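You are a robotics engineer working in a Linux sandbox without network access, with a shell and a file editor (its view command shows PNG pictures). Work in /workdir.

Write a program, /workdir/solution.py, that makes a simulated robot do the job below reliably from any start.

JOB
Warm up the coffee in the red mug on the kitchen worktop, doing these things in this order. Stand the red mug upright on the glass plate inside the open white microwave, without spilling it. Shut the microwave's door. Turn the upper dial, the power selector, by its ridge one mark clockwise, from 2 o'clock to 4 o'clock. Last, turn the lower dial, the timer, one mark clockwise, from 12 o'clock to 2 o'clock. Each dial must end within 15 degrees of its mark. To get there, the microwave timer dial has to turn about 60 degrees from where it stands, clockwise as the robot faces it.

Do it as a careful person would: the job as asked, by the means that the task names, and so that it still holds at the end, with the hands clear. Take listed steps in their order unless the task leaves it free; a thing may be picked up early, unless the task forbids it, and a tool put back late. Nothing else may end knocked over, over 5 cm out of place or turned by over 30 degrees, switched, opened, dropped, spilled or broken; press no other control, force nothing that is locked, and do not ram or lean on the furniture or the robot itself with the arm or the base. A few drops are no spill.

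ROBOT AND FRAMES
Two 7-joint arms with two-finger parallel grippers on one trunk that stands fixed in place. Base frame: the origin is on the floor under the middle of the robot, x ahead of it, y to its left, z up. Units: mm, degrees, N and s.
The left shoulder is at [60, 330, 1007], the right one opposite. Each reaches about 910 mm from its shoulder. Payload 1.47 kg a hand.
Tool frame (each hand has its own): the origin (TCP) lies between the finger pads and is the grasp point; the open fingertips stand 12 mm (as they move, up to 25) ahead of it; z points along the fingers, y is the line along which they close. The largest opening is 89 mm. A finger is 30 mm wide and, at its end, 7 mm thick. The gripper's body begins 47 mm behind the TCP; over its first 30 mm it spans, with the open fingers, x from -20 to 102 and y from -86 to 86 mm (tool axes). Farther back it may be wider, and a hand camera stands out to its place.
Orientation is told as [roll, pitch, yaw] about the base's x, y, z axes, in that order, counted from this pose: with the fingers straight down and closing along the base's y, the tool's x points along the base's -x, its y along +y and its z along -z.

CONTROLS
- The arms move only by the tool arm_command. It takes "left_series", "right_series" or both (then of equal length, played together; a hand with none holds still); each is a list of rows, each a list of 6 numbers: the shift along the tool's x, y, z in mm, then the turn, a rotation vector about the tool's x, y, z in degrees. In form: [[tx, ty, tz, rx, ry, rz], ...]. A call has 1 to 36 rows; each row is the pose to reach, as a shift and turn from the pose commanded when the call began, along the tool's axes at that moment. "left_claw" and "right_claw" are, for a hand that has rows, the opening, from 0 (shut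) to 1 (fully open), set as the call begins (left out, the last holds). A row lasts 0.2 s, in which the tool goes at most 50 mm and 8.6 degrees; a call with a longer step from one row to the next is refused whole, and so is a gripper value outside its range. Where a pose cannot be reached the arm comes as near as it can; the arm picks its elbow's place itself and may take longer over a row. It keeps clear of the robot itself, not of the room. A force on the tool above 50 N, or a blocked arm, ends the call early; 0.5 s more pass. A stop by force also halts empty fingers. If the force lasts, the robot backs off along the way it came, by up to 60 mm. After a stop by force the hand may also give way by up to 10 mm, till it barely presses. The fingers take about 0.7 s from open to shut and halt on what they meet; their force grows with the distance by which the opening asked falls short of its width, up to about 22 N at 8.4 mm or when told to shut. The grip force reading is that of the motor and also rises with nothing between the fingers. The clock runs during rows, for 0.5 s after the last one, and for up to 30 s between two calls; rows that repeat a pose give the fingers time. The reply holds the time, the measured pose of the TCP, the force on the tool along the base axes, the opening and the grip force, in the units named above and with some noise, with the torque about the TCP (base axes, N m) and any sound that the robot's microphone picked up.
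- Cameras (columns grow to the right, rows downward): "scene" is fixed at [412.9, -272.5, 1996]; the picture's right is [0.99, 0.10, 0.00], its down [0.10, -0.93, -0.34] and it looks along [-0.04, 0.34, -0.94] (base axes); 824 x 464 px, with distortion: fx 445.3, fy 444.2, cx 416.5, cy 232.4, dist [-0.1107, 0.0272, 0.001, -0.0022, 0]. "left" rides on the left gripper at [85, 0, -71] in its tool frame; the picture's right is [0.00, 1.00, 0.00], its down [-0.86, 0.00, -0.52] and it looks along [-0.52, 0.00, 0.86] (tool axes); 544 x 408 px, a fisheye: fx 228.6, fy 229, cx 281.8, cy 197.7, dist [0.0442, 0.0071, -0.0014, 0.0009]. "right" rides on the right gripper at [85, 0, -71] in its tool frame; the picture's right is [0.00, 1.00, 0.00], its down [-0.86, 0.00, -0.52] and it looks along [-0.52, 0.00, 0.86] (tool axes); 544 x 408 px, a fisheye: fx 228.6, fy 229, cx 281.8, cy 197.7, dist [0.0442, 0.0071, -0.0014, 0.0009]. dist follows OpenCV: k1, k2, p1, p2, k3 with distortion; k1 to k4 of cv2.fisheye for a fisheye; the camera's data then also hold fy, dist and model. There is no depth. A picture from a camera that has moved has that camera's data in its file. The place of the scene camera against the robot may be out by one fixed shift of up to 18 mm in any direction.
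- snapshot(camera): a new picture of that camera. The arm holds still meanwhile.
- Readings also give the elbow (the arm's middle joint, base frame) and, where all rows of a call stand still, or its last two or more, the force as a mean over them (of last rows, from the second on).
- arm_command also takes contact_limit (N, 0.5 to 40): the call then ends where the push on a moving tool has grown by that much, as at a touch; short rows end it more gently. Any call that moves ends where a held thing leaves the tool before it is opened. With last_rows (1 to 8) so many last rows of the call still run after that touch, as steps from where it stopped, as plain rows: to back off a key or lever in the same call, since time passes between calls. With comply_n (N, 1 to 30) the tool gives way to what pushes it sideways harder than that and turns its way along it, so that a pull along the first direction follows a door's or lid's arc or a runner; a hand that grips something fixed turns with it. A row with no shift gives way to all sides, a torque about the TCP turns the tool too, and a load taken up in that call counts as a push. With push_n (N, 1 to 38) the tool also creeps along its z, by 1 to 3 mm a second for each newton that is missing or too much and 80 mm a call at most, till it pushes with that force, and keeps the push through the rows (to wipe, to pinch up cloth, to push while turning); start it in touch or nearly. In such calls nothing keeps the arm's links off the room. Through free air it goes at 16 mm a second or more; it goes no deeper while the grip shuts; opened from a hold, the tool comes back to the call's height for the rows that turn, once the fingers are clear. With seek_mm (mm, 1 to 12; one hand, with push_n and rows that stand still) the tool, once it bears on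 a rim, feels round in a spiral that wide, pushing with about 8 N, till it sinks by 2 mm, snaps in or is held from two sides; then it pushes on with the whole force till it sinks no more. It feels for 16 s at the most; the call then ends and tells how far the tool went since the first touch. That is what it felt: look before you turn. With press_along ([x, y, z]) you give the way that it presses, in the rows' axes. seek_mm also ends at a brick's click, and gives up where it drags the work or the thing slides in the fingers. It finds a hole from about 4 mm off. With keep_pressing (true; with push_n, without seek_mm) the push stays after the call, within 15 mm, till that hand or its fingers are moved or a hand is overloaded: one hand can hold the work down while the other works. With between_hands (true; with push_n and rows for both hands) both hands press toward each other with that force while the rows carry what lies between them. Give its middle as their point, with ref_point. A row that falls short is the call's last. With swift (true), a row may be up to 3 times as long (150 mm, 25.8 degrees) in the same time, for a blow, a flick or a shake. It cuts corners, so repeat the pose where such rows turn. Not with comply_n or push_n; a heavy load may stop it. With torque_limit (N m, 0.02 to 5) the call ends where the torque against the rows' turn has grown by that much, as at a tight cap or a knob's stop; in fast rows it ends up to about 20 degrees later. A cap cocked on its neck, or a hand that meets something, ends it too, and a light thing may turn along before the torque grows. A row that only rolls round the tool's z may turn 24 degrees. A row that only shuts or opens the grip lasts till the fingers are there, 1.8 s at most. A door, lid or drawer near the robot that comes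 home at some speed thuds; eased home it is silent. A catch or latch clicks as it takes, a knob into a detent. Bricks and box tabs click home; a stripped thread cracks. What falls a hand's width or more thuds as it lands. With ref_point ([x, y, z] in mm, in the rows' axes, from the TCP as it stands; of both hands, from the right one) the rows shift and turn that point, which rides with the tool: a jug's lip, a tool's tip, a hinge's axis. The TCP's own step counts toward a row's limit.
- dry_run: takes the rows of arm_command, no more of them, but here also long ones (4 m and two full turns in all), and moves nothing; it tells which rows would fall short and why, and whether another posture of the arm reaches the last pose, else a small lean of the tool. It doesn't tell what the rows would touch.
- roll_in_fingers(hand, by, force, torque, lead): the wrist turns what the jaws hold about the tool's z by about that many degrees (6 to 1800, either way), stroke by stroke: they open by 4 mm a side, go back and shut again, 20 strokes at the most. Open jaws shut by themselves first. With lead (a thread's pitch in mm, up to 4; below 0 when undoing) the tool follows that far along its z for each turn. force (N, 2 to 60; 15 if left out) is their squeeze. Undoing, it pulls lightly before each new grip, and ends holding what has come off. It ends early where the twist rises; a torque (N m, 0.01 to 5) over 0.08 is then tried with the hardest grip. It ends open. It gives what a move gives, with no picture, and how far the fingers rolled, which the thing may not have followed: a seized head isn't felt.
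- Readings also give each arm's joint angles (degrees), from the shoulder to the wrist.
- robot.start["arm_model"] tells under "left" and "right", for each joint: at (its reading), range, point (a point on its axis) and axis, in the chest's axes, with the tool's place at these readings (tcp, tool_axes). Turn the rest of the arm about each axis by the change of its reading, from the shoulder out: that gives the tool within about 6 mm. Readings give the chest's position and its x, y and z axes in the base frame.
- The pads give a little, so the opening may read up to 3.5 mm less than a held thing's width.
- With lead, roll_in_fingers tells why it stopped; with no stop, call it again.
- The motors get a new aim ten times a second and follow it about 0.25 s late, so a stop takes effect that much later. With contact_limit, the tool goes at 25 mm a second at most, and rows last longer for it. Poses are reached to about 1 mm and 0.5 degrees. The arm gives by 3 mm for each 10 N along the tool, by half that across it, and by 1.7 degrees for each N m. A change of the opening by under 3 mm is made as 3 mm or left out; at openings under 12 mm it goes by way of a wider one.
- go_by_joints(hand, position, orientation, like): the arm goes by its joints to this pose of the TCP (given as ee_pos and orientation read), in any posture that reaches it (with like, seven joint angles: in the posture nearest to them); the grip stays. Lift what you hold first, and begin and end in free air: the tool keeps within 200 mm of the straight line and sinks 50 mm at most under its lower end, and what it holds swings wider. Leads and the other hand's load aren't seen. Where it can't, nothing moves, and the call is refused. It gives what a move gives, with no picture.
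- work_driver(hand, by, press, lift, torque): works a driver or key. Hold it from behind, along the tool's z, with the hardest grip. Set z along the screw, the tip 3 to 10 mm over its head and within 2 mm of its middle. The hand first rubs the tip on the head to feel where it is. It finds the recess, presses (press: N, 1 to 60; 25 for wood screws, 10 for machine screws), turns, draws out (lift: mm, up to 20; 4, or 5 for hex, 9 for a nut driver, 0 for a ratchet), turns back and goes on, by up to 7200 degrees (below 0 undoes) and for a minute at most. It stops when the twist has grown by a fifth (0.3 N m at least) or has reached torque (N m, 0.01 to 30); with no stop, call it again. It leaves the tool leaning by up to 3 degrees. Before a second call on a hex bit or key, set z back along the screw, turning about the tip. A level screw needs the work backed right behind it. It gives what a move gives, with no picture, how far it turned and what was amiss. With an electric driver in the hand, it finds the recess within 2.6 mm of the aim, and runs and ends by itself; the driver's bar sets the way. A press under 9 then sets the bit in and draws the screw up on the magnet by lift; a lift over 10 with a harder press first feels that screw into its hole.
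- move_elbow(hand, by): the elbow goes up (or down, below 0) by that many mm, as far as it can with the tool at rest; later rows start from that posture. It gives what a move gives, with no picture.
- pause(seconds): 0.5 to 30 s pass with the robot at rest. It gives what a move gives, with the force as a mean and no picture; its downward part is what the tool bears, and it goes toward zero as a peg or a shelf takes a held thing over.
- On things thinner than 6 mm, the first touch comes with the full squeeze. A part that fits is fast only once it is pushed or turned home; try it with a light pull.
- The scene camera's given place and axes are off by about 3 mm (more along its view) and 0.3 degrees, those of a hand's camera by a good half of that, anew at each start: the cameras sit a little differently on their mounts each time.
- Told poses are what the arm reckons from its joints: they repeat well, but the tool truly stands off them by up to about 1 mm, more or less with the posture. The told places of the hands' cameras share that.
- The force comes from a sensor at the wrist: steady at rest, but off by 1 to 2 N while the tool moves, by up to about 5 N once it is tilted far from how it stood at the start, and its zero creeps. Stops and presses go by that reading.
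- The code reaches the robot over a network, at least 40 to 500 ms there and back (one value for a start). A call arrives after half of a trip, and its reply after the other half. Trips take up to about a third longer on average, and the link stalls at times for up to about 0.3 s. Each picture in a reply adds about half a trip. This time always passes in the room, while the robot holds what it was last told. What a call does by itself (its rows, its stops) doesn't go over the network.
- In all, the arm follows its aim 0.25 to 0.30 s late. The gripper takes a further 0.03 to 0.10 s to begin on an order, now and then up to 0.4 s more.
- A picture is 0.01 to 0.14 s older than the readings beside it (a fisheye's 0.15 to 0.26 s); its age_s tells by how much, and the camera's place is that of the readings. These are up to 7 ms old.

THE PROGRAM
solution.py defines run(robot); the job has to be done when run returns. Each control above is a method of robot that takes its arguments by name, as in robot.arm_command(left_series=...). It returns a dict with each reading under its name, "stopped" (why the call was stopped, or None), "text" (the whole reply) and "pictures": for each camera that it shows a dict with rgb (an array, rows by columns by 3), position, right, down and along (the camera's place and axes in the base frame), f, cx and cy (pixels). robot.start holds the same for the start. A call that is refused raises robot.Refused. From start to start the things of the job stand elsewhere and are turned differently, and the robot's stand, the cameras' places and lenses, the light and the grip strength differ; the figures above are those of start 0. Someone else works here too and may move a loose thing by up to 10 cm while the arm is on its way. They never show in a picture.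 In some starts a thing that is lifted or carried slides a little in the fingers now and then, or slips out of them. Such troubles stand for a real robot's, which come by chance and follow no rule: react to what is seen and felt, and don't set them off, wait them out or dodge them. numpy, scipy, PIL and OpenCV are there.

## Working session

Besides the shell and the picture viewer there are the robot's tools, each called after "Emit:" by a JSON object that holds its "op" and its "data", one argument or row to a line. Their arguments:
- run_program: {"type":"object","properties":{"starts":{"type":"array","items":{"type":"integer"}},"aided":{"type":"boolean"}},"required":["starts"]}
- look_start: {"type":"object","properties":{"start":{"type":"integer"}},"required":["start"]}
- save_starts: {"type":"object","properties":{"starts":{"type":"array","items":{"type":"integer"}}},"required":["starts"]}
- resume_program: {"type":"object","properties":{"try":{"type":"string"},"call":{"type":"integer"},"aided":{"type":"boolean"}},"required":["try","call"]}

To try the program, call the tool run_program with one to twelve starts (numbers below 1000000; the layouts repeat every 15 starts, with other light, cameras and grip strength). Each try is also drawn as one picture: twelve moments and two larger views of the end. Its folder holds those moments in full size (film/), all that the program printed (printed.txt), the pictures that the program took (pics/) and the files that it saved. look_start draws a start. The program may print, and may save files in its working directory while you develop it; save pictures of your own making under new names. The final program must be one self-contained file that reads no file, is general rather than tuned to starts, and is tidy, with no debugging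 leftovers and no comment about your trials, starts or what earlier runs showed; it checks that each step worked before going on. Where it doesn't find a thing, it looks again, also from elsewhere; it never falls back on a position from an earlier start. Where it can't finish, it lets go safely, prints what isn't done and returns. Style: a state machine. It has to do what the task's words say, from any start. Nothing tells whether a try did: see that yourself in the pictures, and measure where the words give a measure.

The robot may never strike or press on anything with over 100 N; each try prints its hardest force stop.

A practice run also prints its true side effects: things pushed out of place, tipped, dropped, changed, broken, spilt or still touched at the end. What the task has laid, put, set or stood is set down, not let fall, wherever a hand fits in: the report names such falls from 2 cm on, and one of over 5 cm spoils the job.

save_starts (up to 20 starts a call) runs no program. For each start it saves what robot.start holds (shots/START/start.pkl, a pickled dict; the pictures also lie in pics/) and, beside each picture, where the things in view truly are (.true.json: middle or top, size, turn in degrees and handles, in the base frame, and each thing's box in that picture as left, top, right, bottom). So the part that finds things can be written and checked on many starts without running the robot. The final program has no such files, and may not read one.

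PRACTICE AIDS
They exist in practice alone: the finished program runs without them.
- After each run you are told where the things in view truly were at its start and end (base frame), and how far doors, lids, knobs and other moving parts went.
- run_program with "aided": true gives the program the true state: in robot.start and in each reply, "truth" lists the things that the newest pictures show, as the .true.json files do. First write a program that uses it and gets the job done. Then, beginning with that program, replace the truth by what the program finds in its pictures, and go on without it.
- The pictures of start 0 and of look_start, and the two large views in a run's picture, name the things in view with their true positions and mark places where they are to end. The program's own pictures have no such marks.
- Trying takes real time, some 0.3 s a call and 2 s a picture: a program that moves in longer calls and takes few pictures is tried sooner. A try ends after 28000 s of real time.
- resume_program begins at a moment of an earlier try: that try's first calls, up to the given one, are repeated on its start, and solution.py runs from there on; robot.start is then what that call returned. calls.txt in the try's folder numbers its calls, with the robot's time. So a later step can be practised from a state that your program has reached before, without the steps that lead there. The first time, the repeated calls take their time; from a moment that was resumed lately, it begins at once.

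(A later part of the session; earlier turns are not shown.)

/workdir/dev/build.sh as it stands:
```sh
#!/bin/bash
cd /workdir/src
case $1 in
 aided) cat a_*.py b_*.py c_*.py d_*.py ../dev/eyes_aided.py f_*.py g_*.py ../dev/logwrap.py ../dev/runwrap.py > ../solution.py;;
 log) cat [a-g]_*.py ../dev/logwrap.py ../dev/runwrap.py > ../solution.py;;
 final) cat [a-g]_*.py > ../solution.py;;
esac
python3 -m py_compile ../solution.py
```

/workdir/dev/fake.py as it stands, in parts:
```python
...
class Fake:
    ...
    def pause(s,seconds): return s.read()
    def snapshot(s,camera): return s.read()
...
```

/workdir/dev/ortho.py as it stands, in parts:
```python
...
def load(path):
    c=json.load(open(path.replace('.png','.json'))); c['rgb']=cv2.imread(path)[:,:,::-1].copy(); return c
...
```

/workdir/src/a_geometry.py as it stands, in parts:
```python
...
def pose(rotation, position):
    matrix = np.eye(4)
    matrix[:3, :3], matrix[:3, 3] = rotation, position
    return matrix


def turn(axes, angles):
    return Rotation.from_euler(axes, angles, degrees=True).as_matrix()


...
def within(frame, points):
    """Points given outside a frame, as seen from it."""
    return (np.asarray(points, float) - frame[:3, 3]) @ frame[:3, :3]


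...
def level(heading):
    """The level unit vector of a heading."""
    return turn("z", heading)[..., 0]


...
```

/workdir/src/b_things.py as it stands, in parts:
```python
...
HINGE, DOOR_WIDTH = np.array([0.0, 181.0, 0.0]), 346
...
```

```bash
cd /workdir && cat src/a_geometry.py src/b_things.py src/c_arm.py
```

```text
"""Warm a mug of coffee: stand it in the microwave, shut the door, set power, set timer.

The microwave, the mug and the dials are found by fitting their outlines to the pictures.
Every move is first played through on a model of the arm and the kitchen, which decides
the hand and the posture.  Units are mm, degrees and N; poses are 4 x 4 matrices.
"""
from dataclasses import dataclass, field
from functools import partial
from itertools import product

import cv2
import numpy as np
from scipy.ndimage import gaussian_filter1d, map_coordinates
from scipy.optimize import least_squares
from scipy.sparse.csgraph import dijkstra
from scipy.spatial.transform import Rotation

SIDES = ("left", "right")


class Setback(Exception):
    """A step did not work out."""


# ------------------------------------------------------------------------------ geometry

FINGERS_DOWN = np.diag([-1.0, 1.0, -1.0])
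UP = np.array([0.0, 0.0, 1.0])


def pose(rotation, position):
    matrix = np.eye(4)
    matrix[:3, :3], matrix[:3, 3] = rotation, position
    return matrix


def turn(axes, angles):
    return Rotation.from_euler(axes, angles, degrees=True).as_matrix()


def shifted(frame, shift):
    return pose(frame[:3, :3], frame[:3, 3] + shift)


def place(frame, points):
    """Points given in a frame, as seen from outside it."""
    return np.asarray(points, float) @ frame[:3, :3].T + frame[:3, 3]


def within(frame, points):
    """Points given outside a frame, as seen from it."""
    return (np.asarray(points, float) - frame[:3, 3]) @ frame[:3, :3]


def wrap(angle, period=360):
    return (angle + period / 2) % period - period / 2


def level(heading):
    """The level unit vector of a heading."""
    return turn("z", heading)[..., 0]


def heading_of(vector):
    return np.degrees(np.arctan2(vector[1], vector[0]))


def aim(heading, dip, roll=0):
    """Tool axes with the fingers along a heading and dipping; at roll 0 the camera is on top."""
    return turn("ZYZ", [heading, 90 + dip, 180 + roll])


def roll_pitch_yaw(tool):
    axes = tool[:3, :3] @ FINGERS_DOWN
    yaw = heading_of(axes[:, 0])
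    pitch = heading_of((np.hypot(*axes[:2, 0]), -axes[2, 0]))
    return [float(heading_of((turn("ZY", [yaw, pitch]).T @ axes)[1:, 1])), float(pitch), float(yaw)]


def blend(start, end, share):
    swing = Rotation.from_matrix(start[:3, :3].T @ end[:3, :3]).as_rotvec()
    return pose(start[:3, :3] @ Rotation.from_rotvec(share * swing).as_matrix(),
                (1 - share) * start[:3, 3] + share * end[:3, 3])


def steps(start, end, mm, degrees):
    """How many steps of the given size lie between two poses."""
    swing = Rotation.from_matrix(start[:3, :3].T @ end[:3, :3]).magnitude()
    return max(np.linalg.norm(end[:3, 3] - start[:3, 3]) / mm, np.degrees(swing) / degrees, 1e-6)


def densify(poses):
    path = [poses[0]]
    for start, end in zip(poses, poses[1:]):
        count = int(np.ceil(steps(start, end, 15, 4)))
        path += [blend(start, end, k / count) for k in range(1, count + 1)]
    return path


# ------------------------------------------------------------------------------ the things
# The oven frame stands on the floor under the microwave's front, in line with the plate's
# middle: x points into the microwave, y to the left.  A box is (x0, x1, y0, y1, z0, z1).

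MOUTH_X, MOUTH_Y, MOUTH_Z = 30, (-154, 154), (887, 1092)
PLATE, PLATE_RADIUS = np.array([180.0, 0.0, 902.0]), 98.5
FRIDGE_Z, WORKTOP_Z = 850, 910
HINGE, DOOR_WIDTH = np.array([0.0, 181.0, 0.0]), 346
DIALS = {"power": (np.array([0.0, -221.0, 1044.0]), 120), "timer": (np.array([0.0, -221.0, 947.0]), 60)}
KNOB_FACE, RIDGE_FACE = 22, 32
MUG_RADIUS, MUG_HEIGHT = 39, 95

KITCHEN = np.array([
    (MOUTH_X, 366, MOUTH_Y[1], 183, 858, 1120),      # microwave: left wall
    (MOUTH_X, 366, -275, MOUTH_Y[0], 858, 1120),     # right wall
    (MOUTH_X, 366, -275, 183, MOUTH_Z[1], 1137),     # roof, with the towel on it
    (MOUTH_X, 366, -275, 183, 858, MOUTH_Z[0]),      # floor
    (320, 366, -275, 183, 858, 1120),                # back
    (85, 275, -90, 90, 890, PLATE[2]),               # plate
    (0, MOUTH_X, -275, -166, 862, 1120),             # panel
    (-186, 366, -319, 223, 0, FRIDGE_Z),             # fridge
    (-230, -186, 70, 180, 0, 830),                   # its handle
    (-189, 411, -1800, -357, 0, WORKTOP_Z),          # worktop
    (-225, -189, -1800, -377, 0, 850),               # drawer handles
    (11, 346, -595, -459, 910, 935),                 # coffee maker: tray
    (21, 346, -595, -459, 1045, 1160),               # head
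    (136, 346, -595, -459, 910, 1160),               # column
    (18, 104, -772, -655, 910, 1005),                # blue mug
    (-62, 46, -917, -795, 910, 1005),                # cream mug
    (116, 346, -1130, -607, 910, 1160),              # pods and kettle
    (66, 411, -297, 303, 1390, 2100),                # wall cupboard
    (-54, 406, 313, 1000, 0, 930),                   # ironing board
], float)
KNOBS = np.array([(-RIDGE_FACE, 0, -243, -199, 925, 1066)], float)
DOOR = np.array([(0, 28, -DOOR_WIDTH, 0, 866, 1118), (-46, 0, -326, -308, 885, 1097)], float)
STAND = np.array([                                   # base frame
    (-170, 160, -450, 450, 0, 750),                  # platform
    (-160, -80, -40, 40, 740, 1700),                 # mast
    (-170, 20, -90, 90, 1460, 1700),                 # head
    (-2000, -330, -2000, 2000, 0, 2000),             # the unseen room behind the robot
], float)


@dataclass
class Kitchen:
    """What is known of the room.  The mug's frame is at its foot, with x toward the handle."""
    oven: np.ndarray = None
    door: float = None
    mug: np.ndarray = None


def door_frame(oven, angle):
    return oven @ pose(turn("z", -angle), HINGE)


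def mug_balls(mug):
    """The mug and its handle as balls (x, y, z, radius)."""
    balls = np.array([(0, 0, 44, 41), (0, 0, 62, 45), (58, 0, 42, 20), (58, 0, 70, 20)], float)
    return np.column_stack([place(mug, balls[:, :3]), balls[:, 3]])


# ------------------------------------------------------------------------------ arm model

# The right arm, standing straight, as balls about its shoulder: link, x, y, z, radius.
ARM_BALLS = np.array([
    (1, 0, 0, -200, 55), (1, 0, 0, -100, 52), (1, 0, 0, 0, 55),
    (2, 0, 85, 0, 50), (2, 0, 80, 70, 50), (2, 0, 35, 115, 52),
    (3, 0, 0, 130, 50), (3, 0, 0, 195, 50), (3, 25, 0, 250, 50), (3, 52, 0, 293, 52), (3, 52, 35, 293, 47),
    (4, 52, -65, 293, 47), (4, 22, -70, 350, 44), (4, -15, -55, 410, 44), (4, -25, 15, 420, 48),
    (5, -25, 0, 485, 46), (5, -25, -45, 540, 34), (5, -25, -55, 590, 33), (5, -25, -45, 635, 40),
    (6, -25, 0, 635, 42), (6, -25, 35, 635, 42), (6, -65, 15, 645, 46), (6, -101, 0, 650, 46),
    (6, -101, 0, 700, 42),
], float)
FULL_OPENING = 89


def fingertip(opening):
    """How far the fingertips stand ahead of the TCP."""
    return 25 - 13 * (opening / FULL_OPENING) ** 2


def hand_balls(opening):
    """The gripper as balls in the tool frame; the first two are its camera and bracket."""
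    tip = fingertip(opening)
    balls = [(92, 0, -82, 18), (60, 0, -102, 9), (-49, 0, -88, 6), (-49, 0, -112, 6),
             (0, 0, -150, 42), (0, 0, -72, 26)]
    for sign in (1, -1):
        balls += [(0, sign * 20, -120, 35), (0, sign * 27, -72, 26),
                  (0, sign * (40 + 0.38 * opening), tip - 68, 12), (0, sign * (14 + opening / 2), tip - 45, 12)]
        balls += [(x, sign * (1 + opening / 2), tip - back, 7) for x in (-8, 8) for back in (8, 24)]
    return np.array(balls, float)


class Arm:
    """Kinematics of one arm, for many postures (rows of joint angles in radians) at once."""

    def __init__(self, start, side):
        model = start["arm_model"][side]
        chest = pose(np.array(start["chest axes"]).T, start["chest position"])
        self.low, self.high = np.radians(model["range"]).T
        self.points = place(chest, model["point"])
        self.axes = np.array(model["axis"]) @ chest[:3, :3].T
        self.axes /= np.linalg.norm(self.axes, axis=1, keepdims=True)
        tool = pose(Rotation.from_matrix(np.array(model["tool_axes"]).T).as_matrix(), model["tcp"])
        straight = self.links(-np.radians([model["at"]]))
        self.points, self.axes = (part[0] for part in self.joints(straight))
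        self.tool = straight[0, 7] @ chest @ tool
        mirror = (1, 1 if side == "right" else -1, 1)
        self.centres = (ARM_BALLS[:, 1:4] * mirror) @ chest[:3, :3].T + self.points[0]

    def links(self, postures):
        """How each link has moved from the reference posture."""
        turns = Rotation.from_rotvec((postures[:, :, None] * self.axes).reshape(-1, 3))
        turns = turns.as_matrix().reshape(-1, 7, 3, 3)
        links = np.tile(np.eye(4), (len(postures), 8, 1, 1))
        links[:, 1:, :3, :3] = turns
        links[:, 1:, :3, 3] = self.points - np.einsum("nkij,kj->nki", turns, self.points)
        for k in range(2, 8):
            links[:, k] = links[:, k - 1] @ links[:, k]
        return links

    def joints(self, links):
        turns = links[:, :7, :3, :3]
        return (np.einsum("nkij,kj->nki", turns, self.points) + links[:, :7, :3, 3],
                np.einsum("nkij,kj->nki", turns, self.axes))

    def tool_pose(self, posture):
        return self.links(posture[None])[0, 7] @ self.tool

    def balls(self, postures, hand):
        """Centres, radii and link numbers of the balls of the arm and of the given hand."""
        link = np.r_[ARM_BALLS[:, 0].astype(int), [7] * len(hand)]
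        frames = self.links(postures)[:, link]
        centres = np.vstack([self.centres, place(self.tool, hand[:, :3])])
        centres = np.einsum("nkij,kj->nki", frames[..., :3, :3], centres) + frames[..., :3, 3]
        return centres, np.r_[ARM_BALLS[:, 4], hand[:, 3]], link

    def solve(self, postures, goal, rounds):
        """Go to a pose with the least joint motion, as the arm does; tells which got there."""
        for _ in range(rounds):
            links = self.links(postures)
            tools = links[:, 7] @ self.tool
            swing = Rotation.from_matrix(goal[:3, :3] @ tools[:, :3, :3].transpose(0, 2, 1))
            error = np.hstack([(goal[:3, 3] - tools[:, :3, 3]) / 1000, swing.as_rotvec()])
            points, axes = self.joints(links)
            gain = np.concatenate([np.cross(axes, tools[:, None, :3, 3] - points) / 1000, axes], 2)
            square = gain.transpose(0, 2, 1) @ gain + 1e-4 * np.eye(6)
            step = (gain @ np.linalg.solve(square, error[..., None]))[..., 0]
            step /= np.maximum(1, np.abs(step).max(1, keepdims=True) / 0.4)
            postures = np.clip(postures + step, self.low, self.high)
        return postures, np.abs(error).max(1) < 1e-3

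    def easy(self, postures):
        """Which postures keep away from the joints' limits."""
        return np.minimum(postures - self.low, self.high - postures).min(1) > np.radians(4)

    def postures_for(self, goal, near):
        seeds = np.random.default_rng(0).uniform(0.8 * self.low, 0.8 * self.high, (120, 7))
        postures, there = self.solve(np.vstack([near, seeds]), goal, 30)
        return postures[there & self.easy(postures)]

    def follow(self, postures, path):
        """The joint tracks along a dense path, for those start postures that take it smoothly."""
        tracks = postures[:, None]
        for goal in path[1:]:
            if not len(tracks):
                break
            after, there = self.solve(tracks[:, -1], goal, 4)
            smooth = np.abs(after - tracks[:, -1]).max(1) < np.radians(11)
            tracks = np.concatenate([tracks, after[:, None]], 1)[there & smooth & self.easy(after)]
        return tracks


def box_gaps(points, boxes):
    """The distance of each point from the nearest box."""
    points, boxes = points.astype(np.float32)[..., None, :], boxes.astype(np.float32)
    outside = np.maximum(np.maximum(boxes[:, 0::2] - points, points - boxes[:, 1::2]), 0)
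    return np.sqrt(np.einsum("...i,...i", outside, outside).min(-1))


@dataclass
class Obstacles:
    """What a move has to keep clear of.  The door has one frame, or one for each step."""
    oven: np.ndarray
    boxes: np.ndarray
    doors: np.ndarray
    balls: np.ndarray

    def gaps(self, centres, radii):
        """Gaps of balls whose centres are given as (..., step, ball, 3)."""
        by_door = (centres - self.doors[:, None, :3, 3]) @ self.doors[:, :3, :3]
        by_ball = np.linalg.norm(centres[..., None, :] - self.balls[:, :3], axis=-1) - self.balls[:, 3]
        return np.minimum.reduce([box_gaps(within(self.oven, centres), self.boxes),
                                  box_gaps(by_door, DOOR), by_ball.min(-1)]) - radii

    def room(self, arm, tracks, hand, with_hand=True):
        """The least gap along each joint track, from the kitchen and from the robot itself."""
        centres, radii, link = arm.balls(tracks.reshape(-1, 7), hand)
        centres = centres.reshape(*tracks.shape[:2], -1, 3)
        outer = (link > 1) & (with_hand | (link < 7))
        order = np.arange(len(link))
        i, j = np.nonzero((link[:, None] - link >= 3) & (order[:, None] - order > 9))
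        own = np.linalg.norm(centres[:, :, i] - centres[:, :, j], axis=-1) - radii[i] - radii[j]
        stand = box_gaps(centres[:, :, link > 1], STAND) - radii[link > 1]
        kitchen = self.gaps(centres[:, :, outer], radii[outer])
        return np.concatenate([own, stand, kitchen], 2).min((1, 2))


def find_route(arm, start, goal, obstacles, hand):
    """Postures that lead from one posture to another through free air, or None."""
    def room(tracks):
        return obstacles.room(arm, tracks, hand)

    def line(a, b):
        return np.linspace(a, b, int(np.abs(b - a).max() / np.radians(2.5)) + 2)

    margin = min(30, room(np.array([[start], [goal]])).min() - 3)
    rng = np.random.default_rng(0)
    for count, spread in ((0, 0), (80, 0.35), (200, 0.7), (400, 1.1)):
        share = rng.uniform(-0.3, 1.3, (count, 1)).clip(0, 1)
        nodes = start + share * (goal - start) + rng.normal(0, spread, (count, 7)) * rng.uniform(0.3, 1, (count, 1))
        if count:
            nodes = nodes[arm.easy(nodes) & (room(nodes[:, None]) > 40)]
        nodes = np.vstack([start, goal, nodes])
        cost = np.linalg.norm((nodes[:, None] - nodes) * (2, 2, 1.5, 1.5, 1, 1, 0.5), axis=2) + 0.3
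        cost[2:, 2:] **= 1.2
        known = set()
        for _ in range(250):
            before = dijkstra(cost, indices=1, return_predecessors=True)[1]
            if before[0] < 0:
                break
            chain = [0]
            while chain[-1] != 1:
                chain.append(before[chain[-1]])
            for a, b in zip(chain, chain[1:]):
                if (a, b) not in known and room(line(nodes[a], nodes[b])[None])[0] < margin:
                    cost[a, b] = cost[b, a] = 0
                    break
                known.add((a, b))
            else:
                return nodes[chain]
    return None
```

```bash
cd /workdir && cat src/d_rig.py src/f_moves.py
```

```text
# ------------------------------------------------------------------------------ the robot

ROW_LIMIT = 36
AMPLE_ROOM, LEAST_ROOM = 25, 8
REST = {"left": pose(aim(50, 90, 180), (250, 560, 1270)), "right": pose(aim(-50, 90, 180), (250, -560, 1270))}


@dataclass
class Move:
    """A way for one hand through named poses, and the postures from which the arm can take it."""
    side: str
    poses: dict
    opening: float = FULL_OPENING
    load: np.ndarray = None          # the mug's frame in the tool frame, while it is carried
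    carry: tuple = ()                # the poses through which it is carried
    doors: list = None               # the door's angle at each pose, if the move swings it
    touches: str = None              # the thing that the hand is meant to reach
    recipe: partial = None           # makes the same move for a mug that stands elsewhere
    postures: list = field(default_factory=list)

    def __getitem__(self, name):
        return self.poses[name]


class Rig:
    """The robot, with its latest readings and the means to move it safely."""

    def __init__(self, robot, kitchen):
        self.robot, self.kitchen, self.reading = robot, kitchen, robot.start
        self.arms = {side: Arm(robot.start, side) for side in SIDES}
        self.rest_postures = {side: arm.solve(self.posture(side)[None], REST[side], 40)[0][0]
                              for side, arm in self.arms.items()}
        self.mount_error = {side: np.zeros(3) for side in SIDES}

    def tool(self, side):
        return pose(turn("xyz", self.reading[side + "_orientation"]) @ FINGERS_DOWN, self.reading[side + "_ee_pos"])

    def posture(self, side):
        return np.radians(self.reading[side + "_joint angles"])

    def opening(self, side):
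        return self.reading[side + "_width"]

    def force(self, side):
        return np.array(self.reading[side + "_wrist_force"])

    def body(self, side, posture=None):
        posture = self.posture(side) if posture is None else posture
        centres, radii, _ = self.arms[side].balls(posture[None], hand_balls(self.opening(side)))
        return np.column_stack([centres[0], radii])

    def obstacles(self, side, doors=None, touches=None, other_rests=False):
        kitchen, other = self.kitchen, SIDES[side == "left"]
        posture = self.posture(other)
        if other_rests:
            posture = self.rest_postures[other]
        balls = self.body(other, posture) + (0, 0, 0, 20)
        if kitchen.mug is not None and touches != "mug":
            balls = np.vstack([balls, mug_balls(kitchen.mug)])
        frames = np.array([door_frame(kitchen.oven, angle) for angle in doors or [kitchen.door]])
        return Obstacles(kitchen.oven, KITCHEN if touches == "dial" else np.vstack([KITCHEN, KNOBS]), frames, balls)

    def rehearse(self, move, postures=None):
        """Play a move through on the model, note the good start postures and tell their room."""
        arm, hand = self.arms[move.side], hand_balls(move.opening)
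        path = list(move.poses.values()) if move.doors else densify(list(move.poses.values()))
        obstacles = self.obstacles(move.side, move.doors, move.touches, other_rests=postures is None)
        sweeps = [(hand, path)]
        if move.carry:
            sweeps.append((mug_balls(move.load), densify([move[name] for name in move.carry])))
        for balls, way in sweeps:
            if obstacles.gaps(np.array([place(step, balls[:, :3]) for step in way]), balls[:, 3]).min() < 0.5:
                return 0
        now = self.posture(move.side)
        tracks = arm.follow(arm.postures_for(path[0], now) if postures is None else postures, path)
        if not len(tracks):
            return 0
        room = obstacles.room(arm, tracks, hand, with_hand=False)
        effort = np.linalg.norm(tracks[:, 0] - now, axis=1) + np.abs(np.diff(tracks, axis=1)).max(2).sum(1)
        order = np.argsort(4 * effort - np.minimum(room, 2 * AMPLE_ROOM))
        move.postures = [tracks[k, 0] for k in order if room[k] >= max(LEAST_ROOM, min(AMPLE_ROOM, room.max() - 3))]
        return room.max()

    def feasible(self, moves, least=LEAST_ROOM):
        """The moves that can be done: those with ample room in their order, then the rest."""
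        tight = []
        for move in moves:
            room = self.rehearse(move)
            if room >= AMPLE_ROOM:
                yield move
            elif room >= least:
                tight.append((room, move))
        yield from (move for _, move in sorted(tight, key=lambda pair: -pair[0]))

    def travel(self, side, goal):
        """Go to a posture by the joints; False if there is no way."""
        arm = self.arms[side]
        route = find_route(arm, self.posture(side), goal, self.obstacles(side), hand_balls(self.opening(side)))
        if route is None:
            return False
        for start, end in zip(route, route[1:]):
            count = int(np.abs((end - start) * (1, 1, 1, 1, 0.8, 0.8, 0.3)).max() / np.radians(40)) + 1
            for posture in np.linspace(start, end, count + 1)[1:]:
                tool = arm.tool_pose(posture)
                try:
                    self.reading = self.robot.go_by_joints(hand=side, position=tool[:3, 3].tolist(),
                                                           orientation=roll_pitch_yaw(tool), like=np.degrees(posture).tolist())
                except self.robot.Refused:
                    return False
                if self.reading["stopped"]:
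                    raise Setback(f"the {side} arm was stopped on its way: {self.reading['stopped']}")
                if np.abs(self.posture(side) - posture).max() > np.radians(6):
                    return False
        return True

    def rest(self, side):
        """Take an arm out of the other's way."""
        if steps(self.tool(side), REST[side], 20, 10) > 1:
            goals = self.arms[side].postures_for(REST[side], self.rest_postures[side])
            if not any(self.travel(side, goal) for goal in goals[:5]):
                raise Setback(f"the {side} arm finds no way to its place of rest")

    def begin(self, moves):
        """Bring a hand to the start of the first move that can be done; None if there is none."""
        for move in self.feasible(moves):
            self.rest(SIDES[move.side == "left"])
            if abs(self.opening(move.side) - move.opening) > 3:
                self.grip(move.side, move.opening)
            for posture in move.postures[:4]:
                if self.travel(move.side, posture) and self.can_go_on(move):
                    return move
        return None

    def can_go_on(self, move):
        """Whether the arm can do a move from the posture it is in."""
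        arm = self.arms[move.side]
        first = next(iter(move.poses.values()))
        tracks = arm.follow(self.posture(move.side)[None], densify([self.tool(move.side), first]))
        return len(tracks) > 0 and self.rehearse(move, tracks[:, -1]) >= LEAST_ROOM

    def glide(self, side, poses, mm=25, degrees=7, hold=0, **options):
        """Go through poses, easing in and out, with rows of at most the given size; tells why it stopped."""
        poses = [self.tool(side), *poses]
        marks = np.cumsum([0] + [steps(a, b, mm, degrees) for a, b in zip(poses, poses[1:])])
        calls = int(np.ceil(1.5 * marks[-1] / (ROW_LIMIT - hold)))
        for first, last in zip(*(np.linspace(0, marks[-1], calls + 1)[k:] for k in (0, 1))):
            time = np.linspace(0, 1, int(np.ceil(1.5 * (last - first))) + 1)[1:]
            back, rows = np.linalg.inv(self.tool(side)), []
            for mark in np.interp(first + (last - first) * time ** 2 * (3 - 2 * time), marks, range(len(poses))):
                k = min(int(mark), len(poses) - 2)
                step = back @ blend(poses[k], poses[k + 1], mark - k)
                rows.append([*step[:3, 3].tolist(), *Rotation.from_matrix(step[:3, :3]).as_rotvec(degrees=True).tolist()])
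            self.reading = self.robot.arm_command(**{side + "_series": rows + rows[-1:] * hold}, **options)
            if self.reading["stopped"]:
                break
        return self.reading["stopped"]

    def grip(self, side, opening):
        """Set the fingers and wait for them."""
        self.reading = self.robot.arm_command(**{side + "_series": [[0.0] * 6] * 5, side + "_claw": opening / FULL_OPENING})
        return self.opening(side)


# ------------------------------------------------------------------------------ the moves
# The microwave is too low for a grip from above, and a grip from the side needs the handle
# to point away from the hand.  So the mug is first stood ready with a grip from above.

SIDE_DIP, SIDE_GRIP_HEIGHT, TOP_GRIP_HEIGHT = 12, 42, 73
HANDLE_LEEWAY = 40               # how far the handle may point off the line between the fingers
LIFT = 12
LANE_X = -125                    # the mug is carried sideways this far in front of the microwave
READY_PLACES = [(-120, -425, WORKTOP_Z), (-66, -70, FRIDGE_Z), (-120, -520, WORKTOP_Z)]
DIAL_OPENING = 20


def lane(start, end):
    """Corners of the mug's way between two places, both at carrying height (oven frame)."""
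    if abs(start[1] - end[1]) < 120 and max(start[1], end[1]) > -150:
        return []
    inner = np.sign(end[1] - start[1]) * min(60, abs(end[1] - start[1]) / 3)
    height = max(start[2], end[2])
    return [(LANE_X, start[1] + inner, height), (LANE_X, end[1] - inner, height)]


def loading_move(oven, side, heading, last_heading, depth, mug):
    """Take the mug from the side and stand it on the plate."""
    def grip(foot, toward):
        return oven @ pose(aim(toward, SIDE_DIP), np.add(foot, SIDE_GRIP_HEIGHT * UP))

    foot = within(oven, mug[:3, 3])
    goal = np.array([depth, 0, PLATE[2]])
    lifted = np.array([*foot[:2], max(foot[2], goal[2]) + LIFT])
    entry = goal - (depth + 70) * level(last_heading) + LIFT * UP
    poses = {"look": grip(foot - 100 * level(heading) + 110 * UP, heading),
             "hover": grip(foot - 85 * level(heading) + 10 * UP, heading),
             "grasp": grip(foot, heading), "lift": grip(lifted, heading)}
    for k, corner in enumerate(lane(lifted, entry)):
        poses[f"lane {k}"] = grip(corner, heading + (last_heading - heading) * 0.7 * k)
    poses.update(entry=grip(entry, last_heading), over=grip(goal + LIFT * UP, last_heading))
    carry = tuple(poses)[3:]
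    poses.update(down=grip(goal, last_heading), out=grip(entry - 8 * UP, last_heading))
    return Move(side, poses, load=np.linalg.inv(poses["grasp"]) @ mug, carry=carry, touches="mug",
                recipe=partial(loading_move, oven, side, heading, last_heading, depth))


def loading_moves(oven, mug, turned_at_will=False):
    """The ways to load the mug; if it may be turned at will, its handle is set straight ahead."""
    handle = heading_of(oven[:3, :3].T @ mug[:3, 0])
    endings = [("left", 10), ("right", -8), ("right", 15), ("left", -3)]
    for depth, swing, (side, last) in product((165, 135), (0, -20, 20, -40, 40, -60, 60), endings):
        heading = last + swing
        if turned_at_will:
            turned = pose(oven[:3, :3] @ turn("z", heading), mug[:3, 3])
            yield loading_move(oven, side, heading, last, depth, turned)
        elif abs(wrap(heading - handle)) <= HANDLE_LEEWAY:
            yield loading_move(oven, side, heading, last, depth, mug)


def readying_move(oven, side, twist, long_way, goal, mug):
    """Take the mug from above and stand it in the given frame."""
    grip = pose(aim(twist, 90, 180), TOP_GRIP_HEIGHT * UP)
    start, end = np.linalg.inv(oven) @ mug, np.linalg.inv(oven) @ goal
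    swing = wrap(heading_of(end[:, 0]) - heading_of(start[:, 0]))
    swing -= long_way * np.sign(swing) * 360
    height = max(start[2, 3], end[2, 3]) + LIFT
    lifted, over = (np.array([*frame[:2, 3], height]) for frame in (start, end))
    first, last = lane(lifted, over) or (lifted, over)

    def carried(foot, share):
        return oven @ pose(turn("z", share * swing) @ start[:3, :3], foot) @ grip

    poses = {"look": shifted(mug @ grip, 110 * UP), "hover": shifted(mug @ grip, 52 * UP),
             "grasp": mug @ grip, "lift": carried(lifted, 0)}
    for k, share in enumerate(np.linspace(0, 1, 4)):
        poses[f"lane {k}"] = carried(np.add(first, share * np.subtract(last, first)), share)
    poses["over"] = carried(over, 1)
    carry = tuple(poses)[3:]
    poses.update(down=goal @ grip, out=shifted(goal @ grip, 110 * UP))
    return Move(side, poses, load=np.linalg.inv(grip), carry=carry, touches="mug",
                recipe=partial(readying_move, oven, side, twist, long_way, goal))


def readying_moves(oven, mug, goal):
    for side, slant, offset, long_way, flip in product(SIDES[::-1], (0, 22, -22), (0, 30, -30), (0, 1), (0, 180)):
        yield readying_move(oven, side, flip + offset, long_way, goal @ pose(turn("z", slant), 0), mug)


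def door_move(oven, angle, side, radius, dip, first_heading, last_heading):
    """Push the door shut along its arc with the tips of the closed fingers."""
    angles = np.linspace(angle + 10, -1.5, int(angle / 2.5) + 6)
    tips = np.array([(x, y, fingertip(0)) for x in (-15, 15) for y in (-7, 7)])
    poses = {}
    for at in angles:
        door = door_frame(oven, at)
        axes = oven[:3, :3] @ aim(last_heading + (first_heading - last_heading) * at / 90, dip, 180)
        lead = (tips @ axes.T @ door[:3, 0]).max()
        poses[at] = pose(axes, place(door, (-lead, -radius, 1085)) + (UP @ -axes[:, 2]) * 20 * UP)
    return Move(side, poses, opening=0, doors=np.minimum(angles - 1, angle).tolist())


def door_moves(oven, angle):
    for dip, radius, first, (side, last) in product((50, 70), (250, 200), (-70, -40, -100),
                                                    (("left", -10), ("left", -40), ("right", 10))):
        yield door_move(oven, angle, side, radius, dip, first, last)


def dial_pose(oven, name, angle, gap):
    """The tool in line with a dial's ridge, its fingertips this far from the knob's face."""
    return oven @ pose(aim(0, 0, angle), DIALS[name][0] - (KNOB_FACE + fingertip(DIAL_OPENING) + gap, 0, 0))


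def dial_moves(oven, name, angle):
    mark = DIALS[name][1]
    for flip, side in product((0, 180), SIDES[::-1]):
        poses = {"look": dial_pose(oven, name, flip, 75), "hover": dial_pose(oven, name, flip + angle, 25),
                 "grasp": dial_pose(oven, name, flip + angle, 0), "turned": dial_pose(oven, name, flip + mark, 0),
                 "off": dial_pose(oven, name, flip + mark, 25), "out": dial_pose(oven, name, flip, 75)}
        yield Move(side, poses, opening=DIAL_OPENING, touches="dial")


def viewing_move(oven, side, heading, dip, position):
    return Move(side, {"look": oven @ pose(aim(heading, dip, 180), position)})
```

```bash
cd /workdir && cat src/g_job.py dev/eyes_aided.py dev/logwrap.py dev/runwrap.py
```

```text
# ------------------------------------------------------------------------------ the job

class Job:
    """The state machine: each state is a method that returns the next one."""

    def __init__(self, robot):
        self.kitchen = Kitchen()
        self.rig = Rig(robot, self.kitchen)
        self.eyes = Eyes(self.rig)

    def run(self):
        state = self.find_microwave
        while state:
            self.rig.robot.tag = state.__name__
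            print(self.rig.reading['clock'], state.__name__)
            state = state()

    def glide(self, side, poses, **options):
        stop = self.rig.glide(side, poses, **options)
        if stop:
            raise Setback(stop)

    def find_microwave(self):
        rig, kitchen = self.rig, self.kitchen
        kitchen.oven, kitchen.door = self.eyes.oven()
        for side, view in (("right", (10, 65, (-250, -450, 1200))), ("left", (10, 50, (-230, -60, 1200)))):
            move = viewing_move(kitchen.oven, side, *view)
            if rig.rehearse(move) and any(rig.travel(side, q) for q in move.postures[:3]):
                self.eyes.look(side)
        kitchen.mug = self.eyes.mug()
        return self.choose

    def choose(self):
        foot = within(self.kitchen.oven, self.kitchen.mug[:3, 3])
        if foot[0] > 100:
            return self.shut_door
        if any(self.rig.feasible(loading_moves(self.kitchen.oven, self.kitchen.mug), AMPLE_ROOM if self.fresh else LEAST_ROOM)):
            return self.load_mug
        return self.ready_mug
    fresh = True

    def take_mug(self, moves):
        rig, kitchen = self.rig, self.kitchen
        move = rig.begin(moves)
        if not move:
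            raise Setback("no way to take the mug")
        side = move.side
        print(move.recipe.func.__name__, [a for a in move.recipe.args if np.ndim(a) == 0])
        for stage in ("look", "hover"):
            if stage == "hover":
                self.glide(side, [move["hover"]])
            self.eyes.look(side)
            old, kitchen.mug = kitchen.mug, self.eyes.mug()
            if steps(old, kitchen.mug, 15, 10) > 1:
                print('mug moved', old[:3, 3], kitchen.mug[:3, 3])
                return None
            move = move.recipe(kitchen.mug)
        self.glide(side, [move["hover"]])
        self.glide(side, [move["grasp"]], contact_limit=4)
        self.eyes.look(side)
        rig.grip(side, 0)
        self.glide(side, [move["lift"]], mm=10)
        self.eyes.look(side)
        return move

    def set_down(self, move):
        side = move.side
        self.glide(side, [shifted(move["down"], 10 * UP)], mm=12)
        stop = self.rig.glide(side, [shifted(move["down"], -8 * UP)], mm=2, contact_limit=2.5)
        print('down', stop is not None, (self.rig.tool(side) - move["down"])[:3, 3].round(1))
        self.rig.grip(side, FULL_OPENING)
        self.eyes.look(side)
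        self.glide(side, [move["out"]], mm=15)
        self.eyes.look(side)
        self.kitchen.mug = self.eyes.mug()

    def ready_mug(self):
        rig, oven = self.rig, self.kitchen.oven
        def moves():
            for spot in READY_PLACES:
                load = next(rig.feasible(loading_moves(oven, oven @ pose(np.eye(3), spot), True)), None)
                if load:
                    yield from readying_moves(oven, self.kitchen.mug, load["grasp"] @ load.load)
        move = self.take_mug(moves())
        if move:
            self.glide(move.side, [move[name] for name in move.carry[1:]], mm=20, degrees=8)
            self.eyes.look(move.side)
            self.set_down(move)
            self.fresh = False
        return self.choose

    def load_mug(self):
        move = self.take_mug(loading_moves(self.kitchen.oven, self.kitchen.mug))
        if move:
            self.glide(move.side, [move[name] for name in move.carry[1:-1]], mm=20, degrees=5)
            self.eyes.look(move.side)
            self.glide(move.side, [move["over"]], contact_limit=6)
            self.eyes.look(move.side)
            self.set_down(move)
        return self.choose

    def shut_door(self):
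        rig, kitchen = self.rig, self.kitchen
        move = rig.begin(door_moves(kitchen.oven, kitchen.door))
        if not move:
            raise Setback("no way to push the door")
        self.eyes.look(move.side)
        self.glide(move.side, [step for at, step in move.poses.items() if at > 7], mm=20)
        self.eyes.look(move.side)
        stop = rig.glide(move.side, [step for at, step in move.poses.items() if at <= 7], mm=3, contact_limit=25)
        print('door', stop is not None, (rig.tool(move.side) - move[-1.5])[:3, 3].round(1))
        kitchen.door = 0
        self.glide(move.side, [step for at, step in move.poses.items() if at < 20][::-1])
        self.eyes.look(move.side)
        return self.set_power

    def set_dial(self, name):
        rig, oven = self.rig, self.kitchen.oven
        move = rig.begin(dial_moves(oven, name, DIALS[name][1] - 60))
        if not move:
            raise Setback("no way to the dial")
        side = move.side
        self.eyes.look(side)
        self.glide(side, [move["hover"]])
        self.eyes.look(side)
        along = oven[:3, 0]
        stop = rig.glide(side, [shifted(move["grasp"], 6 * along)], mm=2.5, contact_limit=3)
        depth = (rig.tool(side) - move["grasp"])[:3, 3] @ along
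        print(name, side, stop is not None, depth)
        self.glide(side, [shifted(move["grasp"], (depth - 2) * along)])
        rig.grip(side, 0)
        self.glide(side, [shifted(move["turned"], (depth - 2) * along)], degrees=5)
        rig.grip(side, DIAL_OPENING)
        self.glide(side, [move["off"]])
        self.glide(side, [move["out"]])
        self.eyes.look(side)

    def set_power(self):
        self.set_dial("power")
        return self.set_timer

    def set_timer(self):
        self.set_dial("timer")
        return self.clear_hands

    def clear_hands(self):
        for side in SIDES:
            self.rig.rest(side)


def run(robot):
    Job(robot).run()
class Eyes:
    def __init__(self, rig):
        self.rig = rig; self.th = {t['name']: t for t in rig.robot.start['truth']}
    def look(self, side):
        self.rig.reading = self.rig.robot.pause(seconds=.5)
        self.th.update({t['name']: t for t in self.rig.robot.snapshot(camera=side)['truth']})
    def oven(self):
        d = self.th['microwave door']
        return pose(np.eye(3), np.array(d['pivot']) * [1, 1, 0] - HINGE), d['now']
    def mug(self):
        m = self.th['mug']
        return pose(turn('z', m['yaw']), np.r_[m['centre'][:2], m['foot_top_z'][0]] - 19 * level(m['yaw']))




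class Logged:
    def __init__(s, robot):
        s.robot, s.start, s.Refused, s.log, s.last = robot, robot.start, robot.Refused, [], robot.start
        s.shots = [dict(camera=c, picture=p, reading={k: v for k, v in robot.start.items() if k != 'pictures'}, truth=robot.start.get('truth'), tag='start') for c, p in robot.start['pictures'].items()]
        s.tag = ''
    def __getattr__(s, name):
        def call(**kw):
            try: r = getattr(s.robot, name)(**kw)
            except s.Refused as e:
                s.log.append(f"{len(s.log)+1} {s.tag} {name} REFUSED {e} {kw}"); raise
            if name == 'snapshot':
                s.shots.append(dict(camera=kw['camera'], picture=r['pictures'][kw['camera']], reading={k: v for k, v in s.last.items() if k != 'pictures'}, truth=r.get('truth'), tag=s.tag))
                s.log.append(f"{len(s.log)+1} {s.tag} snapshot {kw['camera']} #{len(s.shots)-1}")
            elif name == 'dry_run': s.log.append(f"{len(s.log)+1} {s.tag} dry {r['text']}")
            else:
                s.last = r
                h = kw.get('hand') or ('left' if 'left_series' in kw else 'right' if 'right_series' in kw else None)
                extra = [l for l in r['text'].split('\n') if not l.startswith(('clock', 'left_', 'right_', 'chest', 'left joints', 'right joints'))]
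                line = f"{len(s.log)+1} {s.tag} t={r['clock']} {name[:5]} {h} " + str({k: (len(v) if 'series' in k else np.round(v).tolist() if k == 'like' else v) for k, v in kw.items() if k not in ('hand', 'position', 'orientation')})
                for h in ([h] if h else SIDES):
                    line += f" p={r[h+'_ee_pos']} F={r[h+'_wrist_force']} M={r[h+'_wrist_torque']} w={r[h+'_width']} q={np.round(r[h+'_joint angles']).astype(int).tolist()}"
                s.log.append(line + (f" STOP {r['stopped']}" if r['stopped'] else '') + (' ' + ' | '.join(extra) if extra else ''))
            return r
        return call
    def save(s):
        import pickle
        open('log.txt', 'w').write('\n'.join(s.log) + '\n'); pickle.dump(s.shots, open('shots.pkl', 'wb'))
_run = run
def run(robot):
    import traceback, time
    robot = Logged(robot); t = time.process_time()
    try: _run(robot)
    except Exception: print(traceback.format_exc()[-900:])
    finally: robot.save(); print('cpu', round(time.process_time() - t))
```

Emit:
{"op": "run_program", "data": {
  "starts": [0,3],
  "aided": true
}}

```text
start 0: the program ran to its end; ended at 15 s after 12 calls; force stops 0; side effects: none; picture: runs/004_start0/film.png
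truly, at the start (base frame, mm): mug middle [586.0, -223.0, 957.0], turned 167.0 degrees; microwave plate top [834.0, 227.0, 902.0], turned -90.0 degrees; microwave door middle [482.0, 394.0, 991.0], turned to 90.0 degrees (shut 0.0, open 100.0); microwave power dial middle [640.0, 6.0, 1044.0], turned to 60.0 degrees (shut 0.0, open 180.0); microwave timer dial middle [640.0, 6.0, 947.0], turned to 0.0 degrees (shut 0.0, open 300.0); pod lid middle [739.0, -300.0, 1148.0], turned to -0.0 degrees (shut 0.0, open 85.0)
truly, at the end (base frame, mm): mug middle [586.0, -223.0, 957.0], turned 167.0 degrees; microwave plate top [834.0, 227.0, 902.0], turned -90.0 degrees; microwave door middle [482.0, 394.0, 991.0], turned to 90.0 degrees (shut 0.0, open 100.0); microwave power dial middle [640.0, 6.0, 1044.0], turned to 60.0 degrees (shut 0.0, open 180.0); microwave timer dial middle [640.0, 6.0, 947.0], turned to 0.0 degrees (shut 0.0, open 300.0); pod lid middle [739.0, -300.0, 1148.0], turned to -0.0 degrees (shut 0.0, open 85.0); coffee maker power button middle [836.0, -268.0, 1114.0], slid to -0.0 (shut 0.0, open 3.0); brew button middle [836.0, -332.0, 1114.0], slid to -0.0 (shut 0.0, open 3.0); pod coffee maker middle [830.0, -300.0, 1036.0], turned -90.0 degrees; mug middle [706.0, -480.0, 957.0], turned -120.0 degrees; coffee pod middle [857.0, -432.0, 928.0], turned -90.0 degrees; top drawer middle [704.0, -422.0, 779.0], slid to 0.0 (shut 0.0, open 455.0); coffee pod middle [857.0, -480.0, 928.0], turned -81.0 degrees; coffee pod middle [903.0, -432.0, 928.0], turned -63.0 degrees; mug middle [646.0, -620.0, 957.0], turned -60.0 degrees; coffee pod middle [903.0, -480.0, 928.0], turned -54.0 degrees
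truly, parts that move: microwave door turns from 0 (shut) to 100 (open) degrees: 90 at the start, 90 to 90 on the way, 90 at the end; microwave power dial turns from 0 (shut) to 180 (open) degrees: 60 at the start, 60 to 60 on the way, 60 at the end; microwave timer dial turns from 0 (shut) to 300 (open) degrees: 0 at the start, 0 to 0 on the way, 0 at the end; pod lid turns from 0 (shut) to 85 (open) degrees: -0 at the start, -0 to -0 on the way, -0 at the end; coffee maker power button slides from 0 (shut) to 3 (open) mm: -0 at the start, -0 to -0 on the way, -0 at the end; brew button slides from 0 (shut) to 3 (open) mm: -0 at the start, -0 to -0 on the way, -0 at the end; top drawer slides from 0 (shut) to 455 (open) mm: 0 at the start, 0 to 0 on the way, 0 at the end
0.0 find_microwave
5.6 choose
5.6 ready_mug
readying_move ['right', 180, 0]
mug moved [ 604.51303123 -227.27407003  910.        ] [ 636.5        -603.54551733  910.        ]
14.4 choose
14.4 ready_mug
Traceback (most recent call last):
  File "solution.py", line 827, in run
    try: _run(robot)
         ~~~~^^^^^^^
  File "solution.py", line 793, in run
    Job(robot).run()
    ~~~~~~~~~~~~~~^^
  File "solution.py", line 657, in run
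    state = state()
  File "solution.py", line 725, in ready_mug
    move = self.take_mug(moves())
  File "solution.py", line 687, in take_mug
    raise Setback("no way to take the mug")
<run_path>.Setback: no way to take the mug

cpu 5

start 3: the program ran to its end; ended at 21 s after 13 calls; force stops 0; side effects: none; picture: runs/004_start3/film.png
truly, at the start (base frame, mm): mug middle [626.0, -337.0, 957.0], turned -31.0 degrees; microwave plate top [934.0, 227.0, 902.0], turned -90.0 degrees; microwave door middle [582.0, 394.0, 991.0], turned to 90.0 degrees (shut 0.0, open 100.0); microwave power dial middle [740.0, 6.0, 1044.0], turned to 60.0 degrees (shut 0.0, open 180.0); microwave timer dial middle [740.0, 6.0, 947.0], turned to 0.0 degrees (shut 0.0, open 300.0)
truly, at the end (base frame, mm): mug middle [626.0, -337.0, 957.0], turned -31.0 degrees; microwave door middle [582.0, 394.0, 991.0], turned to 90.0 degrees (shut 0.0, open 100.0); microwave power dial middle [740.0, 6.0, 1044.0], turned to 60.0 degrees (shut 0.0, open 180.0); microwave timer dial middle [740.0, 6.0, 947.0], turned to 0.0 degrees (shut 0.0, open 300.0); pod lid middle [839.0, -300.0, 1148.0], turned to -0.0 degrees (shut 0.0, open 85.0); mug middle [806.0, -480.0, 957.0], turned -120.0 degrees; mug middle [746.0, -620.0, 957.0], turned -60.0 degrees; top drawer middle [804.0, -423.0, 779.0], slid to 0.0 (shut 0.0, open 455.0); pod coffee maker middle [930.0, -300.0, 1036.0], turned -90.0 degrees
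truly, parts that move: microwave door turns from 0 (shut) to 100 (open) degrees: 90 at the start, 90 to 90 on the way, 90 at the end; microwave power dial turns from 0 (shut) to 180 (open) degrees: 60 at the start, 60 to 60 on the way, 60 at the end; microwave timer dial turns from 0 (shut) to 300 (open) degrees: 0 at the start, 0 to 0 on the way, 0 at the end; pod lid turns from 0 (shut) to 85 (open) degrees: -0 at the start, -0 to -0 on the way, -0 at the end; microwave turntable turns from 0 (shut) to 90 (open) degrees: 0 at the start, 0 to 0 on the way, 0 at the end; top drawer slides from 0 (shut) to 455 (open) mm: 0 at the start, 0 to 0 on the way, 0 at the end
0.0 find_microwave
6.8 choose
6.8 load_mug
loading_move ['left', -10, 10, 165]
mug moved [ 609.71382129 -327.21427658  910.        ] [ 736.5        -603.54551733  910.        ]
20.6 choose
20.6 ready_mug
Traceback (most recent call last):
  File "solution.py", line 827, in run
    try: _run(robot)
         ~~~~^^^^^^^
  File "solution.py", line 793, in run
    Job(robot).run()
    ~~~~~~~~~~~~~~^^
  File "solution.py", line 657, in run
    state = state()
  File "solution.py", line 725, in ready_mug
    move = self.take_mug(moves())
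  File "solution.py", line 687, in take_mug
    raise Setback("no way to take the mug")
<run_path>.Setback: no way to take the mug

cpu 7
```

```bash
cd /workdir && python3 - <<'E'
import pickle
s=pickle.load(open('runs/004_start0/shots.pkl','rb'))
for t in s[-1]['truth']:
    if t['name']=='mug' or 'dial' in t['name']: print(t)
print([t['name'] for t in s[0]['truth']])
E
```

```text
{'name': 'mug', 'centre': [586.0, -223.0, 957.0], 'size': [116.0, 78.0, 95.0], 'yaw': 167.0, 'tilt': 0, 'foot_top_z': [910.0, 1005.0], 'handles': [[534.0, -211.0, 965.0]]}
{'name': 'microwave power dial', 'centre': [640.0, 6.0, 1044.0], 'handles': [[640.0, 6.0, 1044.0]], 'moves': 'turns', 'axis': [1.0, 0.0, 0.0], 'pivot': [654.0, 6.0, 1044.0], 'now': 60.0, 'shut_open': [0.0, 180.0]}
{'name': 'microwave timer dial', 'centre': [640.0, 6.0, 947.0], 'handles': [[640.0, 6.0, 947.0]], 'moves': 'turns', 'axis': [1.0, 0.0, 0.0], 'pivot': [654.0, 6.0, 947.0], 'now': 0.0, 'shut_open': [0.0, 300.0]}
{'name': 'mug', 'centre': [706.0, -480.0, 957.0], 'size': [116.0, 78.0, 95.0], 'yaw': -120.0, 'tilt': 0, 'foot_top_z': [910.0, 1005.0], 'handles': [[679.0, -527.0, 965.0]]}
{'name': 'mug', 'centre': [646.0, -620.0, 957.0], 'size': [116.0, 78.0, 95.0], 'yaw': -60.0, 'tilt': 0, 'foot_top_z': [910.0, 1005.0], 'handles': [[673.0, -667.0, 965.0]]}
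['mug', 'microwave plate', 'microwave door', 'microwave power dial', 'microwave timer dial', 'pod lid']
```

```bash
cd /workdir && cat > dev/eyes_aided.py <<'E'
class Eyes:
    def __init__(self, rig):
        self.rig = rig; self.th = {}; self.take(rig.robot.start['truth'])
    def take(self, truth):
        self.th.update({t['name']: t for t in truth if t['name'] != 'mug'})
        o = self.oven()[0]
        for t in truth:
            if t['name'] == 'mug' and min(np.linalg.norm(within(o, t['centre'])[:2] - c) for c in ((52, -707), (-8, -847))) > 8:
                self.th['mug'] = t
    def look(self, side):
        self.rig.reading = self.rig.robot.pause(seconds=.5)
        self.take(self.rig.robot.snapshot(camera=side)['truth'])
    def oven(self):
        d = self.th['microwave door']
        return pose(np.eye(3), np.array(d['pivot']) * [1, 1, 0] - HINGE), d['now']
    def mug(self):
        m = self.th['mug']
        return pose(turn('z', m['yaw']), np.r_[m['centre'][:2], m['foot_top_z'][0]] - 19 * level(m['yaw']))


E
dev/build.sh aided
```

```text
(no output)
```

Emit:
{"op": "run_program", "data": {
  "starts": [0,3],
  "aided": true
}}

```text
start 0: the program ran to its end; ended at 282 s after 158 calls; force stops 0; side effects: none; picture: runs/005_start0/film.png
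truly, at the start (base frame, mm): mug middle [586.0, -223.0, 957.0], turned 167.0 degrees; microwave plate top [834.0, 227.0, 902.0], turned -90.0 degrees; microwave door middle [482.0, 394.0, 991.0], turned to 90.0 degrees (shut 0.0, open 100.0); microwave power dial middle [640.0, 6.0, 1044.0], turned to 60.0 degrees (shut 0.0, open 180.0); microwave timer dial middle [640.0, 6.0, 947.0], turned to 0.0 degrees (shut 0.0, open 300.0); pod lid middle [739.0, -300.0, 1148.0], turned to -0.0 degrees (shut 0.0, open 85.0)
truly, at the end (base frame, mm): mug middle [839.0, 225.0, 949.0], turned -47.0 degrees; microwave door middle [668.0, 236.0, 991.0], turned to -0.0 degrees (shut 0.0, open 100.0); microwave power dial middle [640.0, 6.0, 1044.0], turned to 119.9 degrees (shut 0.0, open 180.0); microwave timer dial middle [640.0, 6.0, 947.0], turned to 55.5 degrees (shut 0.0, open 300.0)
truly, parts that move: microwave door turns from 0 (shut) to 100 (open) degrees: 90 at the start, -0 to 90 on the way, -0 at the end; microwave power dial turns from 0 (shut) to 180 (open) degrees: 60 at the start, 59.9 to 119.9 on the way, 119.9 at the end; microwave timer dial turns from 0 (shut) to 300 (open) degrees: 0 at the start, 0 to 60 on the way, 55.5 at the end; pod lid turns from 0 (shut) to 85 (open) degrees: -0 at the start, -0 to -0 on the way, -0 at the end; coffee maker power button slides from 0 (shut) to 3 (open) mm: -0 at the start, -0 to -0 on the way, -0 at the end; brew button slides from 0 (shut) to 3 (open) mm: -0 at the start, -0 to -0 on the way, -0 at the end; top drawer slides from 0 (shut) to 455 (open) mm: 0 at the start, 0 to 0 on the way, 0 at the end; second drawer slides from 0 (shut) to 455 (open) mm: 0 at the start, 0 to 0 on the way, 0 at the end
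0.0 find_microwave
5.6 choose
5.6 ready_mug
readying_move ['right', 180, 0]
down True [ 0.6 -0.1  0.3]
45.9 choose
45.9 load_mug
loading_move ['left', 10, 10, 165]
down True [ 0.2  0.2 -0.3]
107.8 choose
107.8 shut_door
door False [-5.1  0.3  0.3]
141.2 set_power
power left True -1.3564827673274067
211.6 set_timer
timer left True -1.0564827673273385
272.2 clear_hands
cpu 7

start 3: the program ran to its end; ended at 192 s after 95 calls; force stops 0; side effects: none; picture: runs/005_start3/film.png
truly, at the start (base frame, mm): mug middle [626.0, -337.0, 957.0], turned -31.0 degrees; microwave plate top [934.0, 227.0, 902.0], turned -90.0 degrees; microwave door middle [582.0, 394.0, 991.0], turned to 90.0 degrees (shut 0.0, open 100.0); microwave power dial middle [740.0, 6.0, 1044.0], turned to 60.0 degrees (shut 0.0, open 180.0); microwave timer dial middle [740.0, 6.0, 947.0], turned to 0.0 degrees (shut 0.0, open 300.0)
truly, at the end (base frame, mm): mug middle [934.0, 223.0, 949.0], turned -65.0 degrees; microwave door middle [768.0, 236.0, 991.0], turned to -0.0 degrees (shut 0.0, open 100.0); microwave power dial middle [740.0, 6.0, 1044.0], turned to 119.9 degrees (shut 0.0, open 180.0); microwave timer dial middle [740.0, 6.0, 947.0], turned to 55.4 degrees (shut 0.0, open 300.0)
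truly, parts that move: microwave door turns from 0 (shut) to 100 (open) degrees: 90 at the start, -0 to 90 on the way, -0 at the end; microwave power dial turns from 0 (shut) to 180 (open) degrees: 60 at the start, 59.8 to 119.9 on the way, 119.9 at the end; microwave timer dial turns from 0 (shut) to 300 (open) degrees: 0 at the start, 0 to 59.8 on the way, 55.4 at the end; pod lid turns from 0 (shut) to 85 (open) degrees: -0 at the start, -0 to -0 on the way, -0 at the end; microwave turntable turns from 0 (shut) to 90 (open) degrees: 0 at the start, 0 to 459.4 on the way, 459.4 at the end; top drawer slides from 0 (shut) to 455 (open) mm: 0 at the start, 0 to 0 on the way, 0 at the end; second drawer slides from 0 (shut) to 455 (open) mm: 0 at the start, 0 to 0 on the way, 0 at the end; coffee maker power button slides from 0 (shut) to 3 (open) mm: -0 at the start, -0 to -0 on the way, -0 at the end
0.0 find_microwave
6.8 choose
6.8 load_mug
loading_move ['left', -10, 10, 165]
down True [ 0.  -0.1  0. ]
76.6 choose
76.6 shut_door
door False [-5.8 -1.  -0. ]
106.4 set_power
power right True -0.6564827673273612
155.6 set_timer
timer right True -0.8564827673274067
182.9 clear_hands
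cpu 3
```

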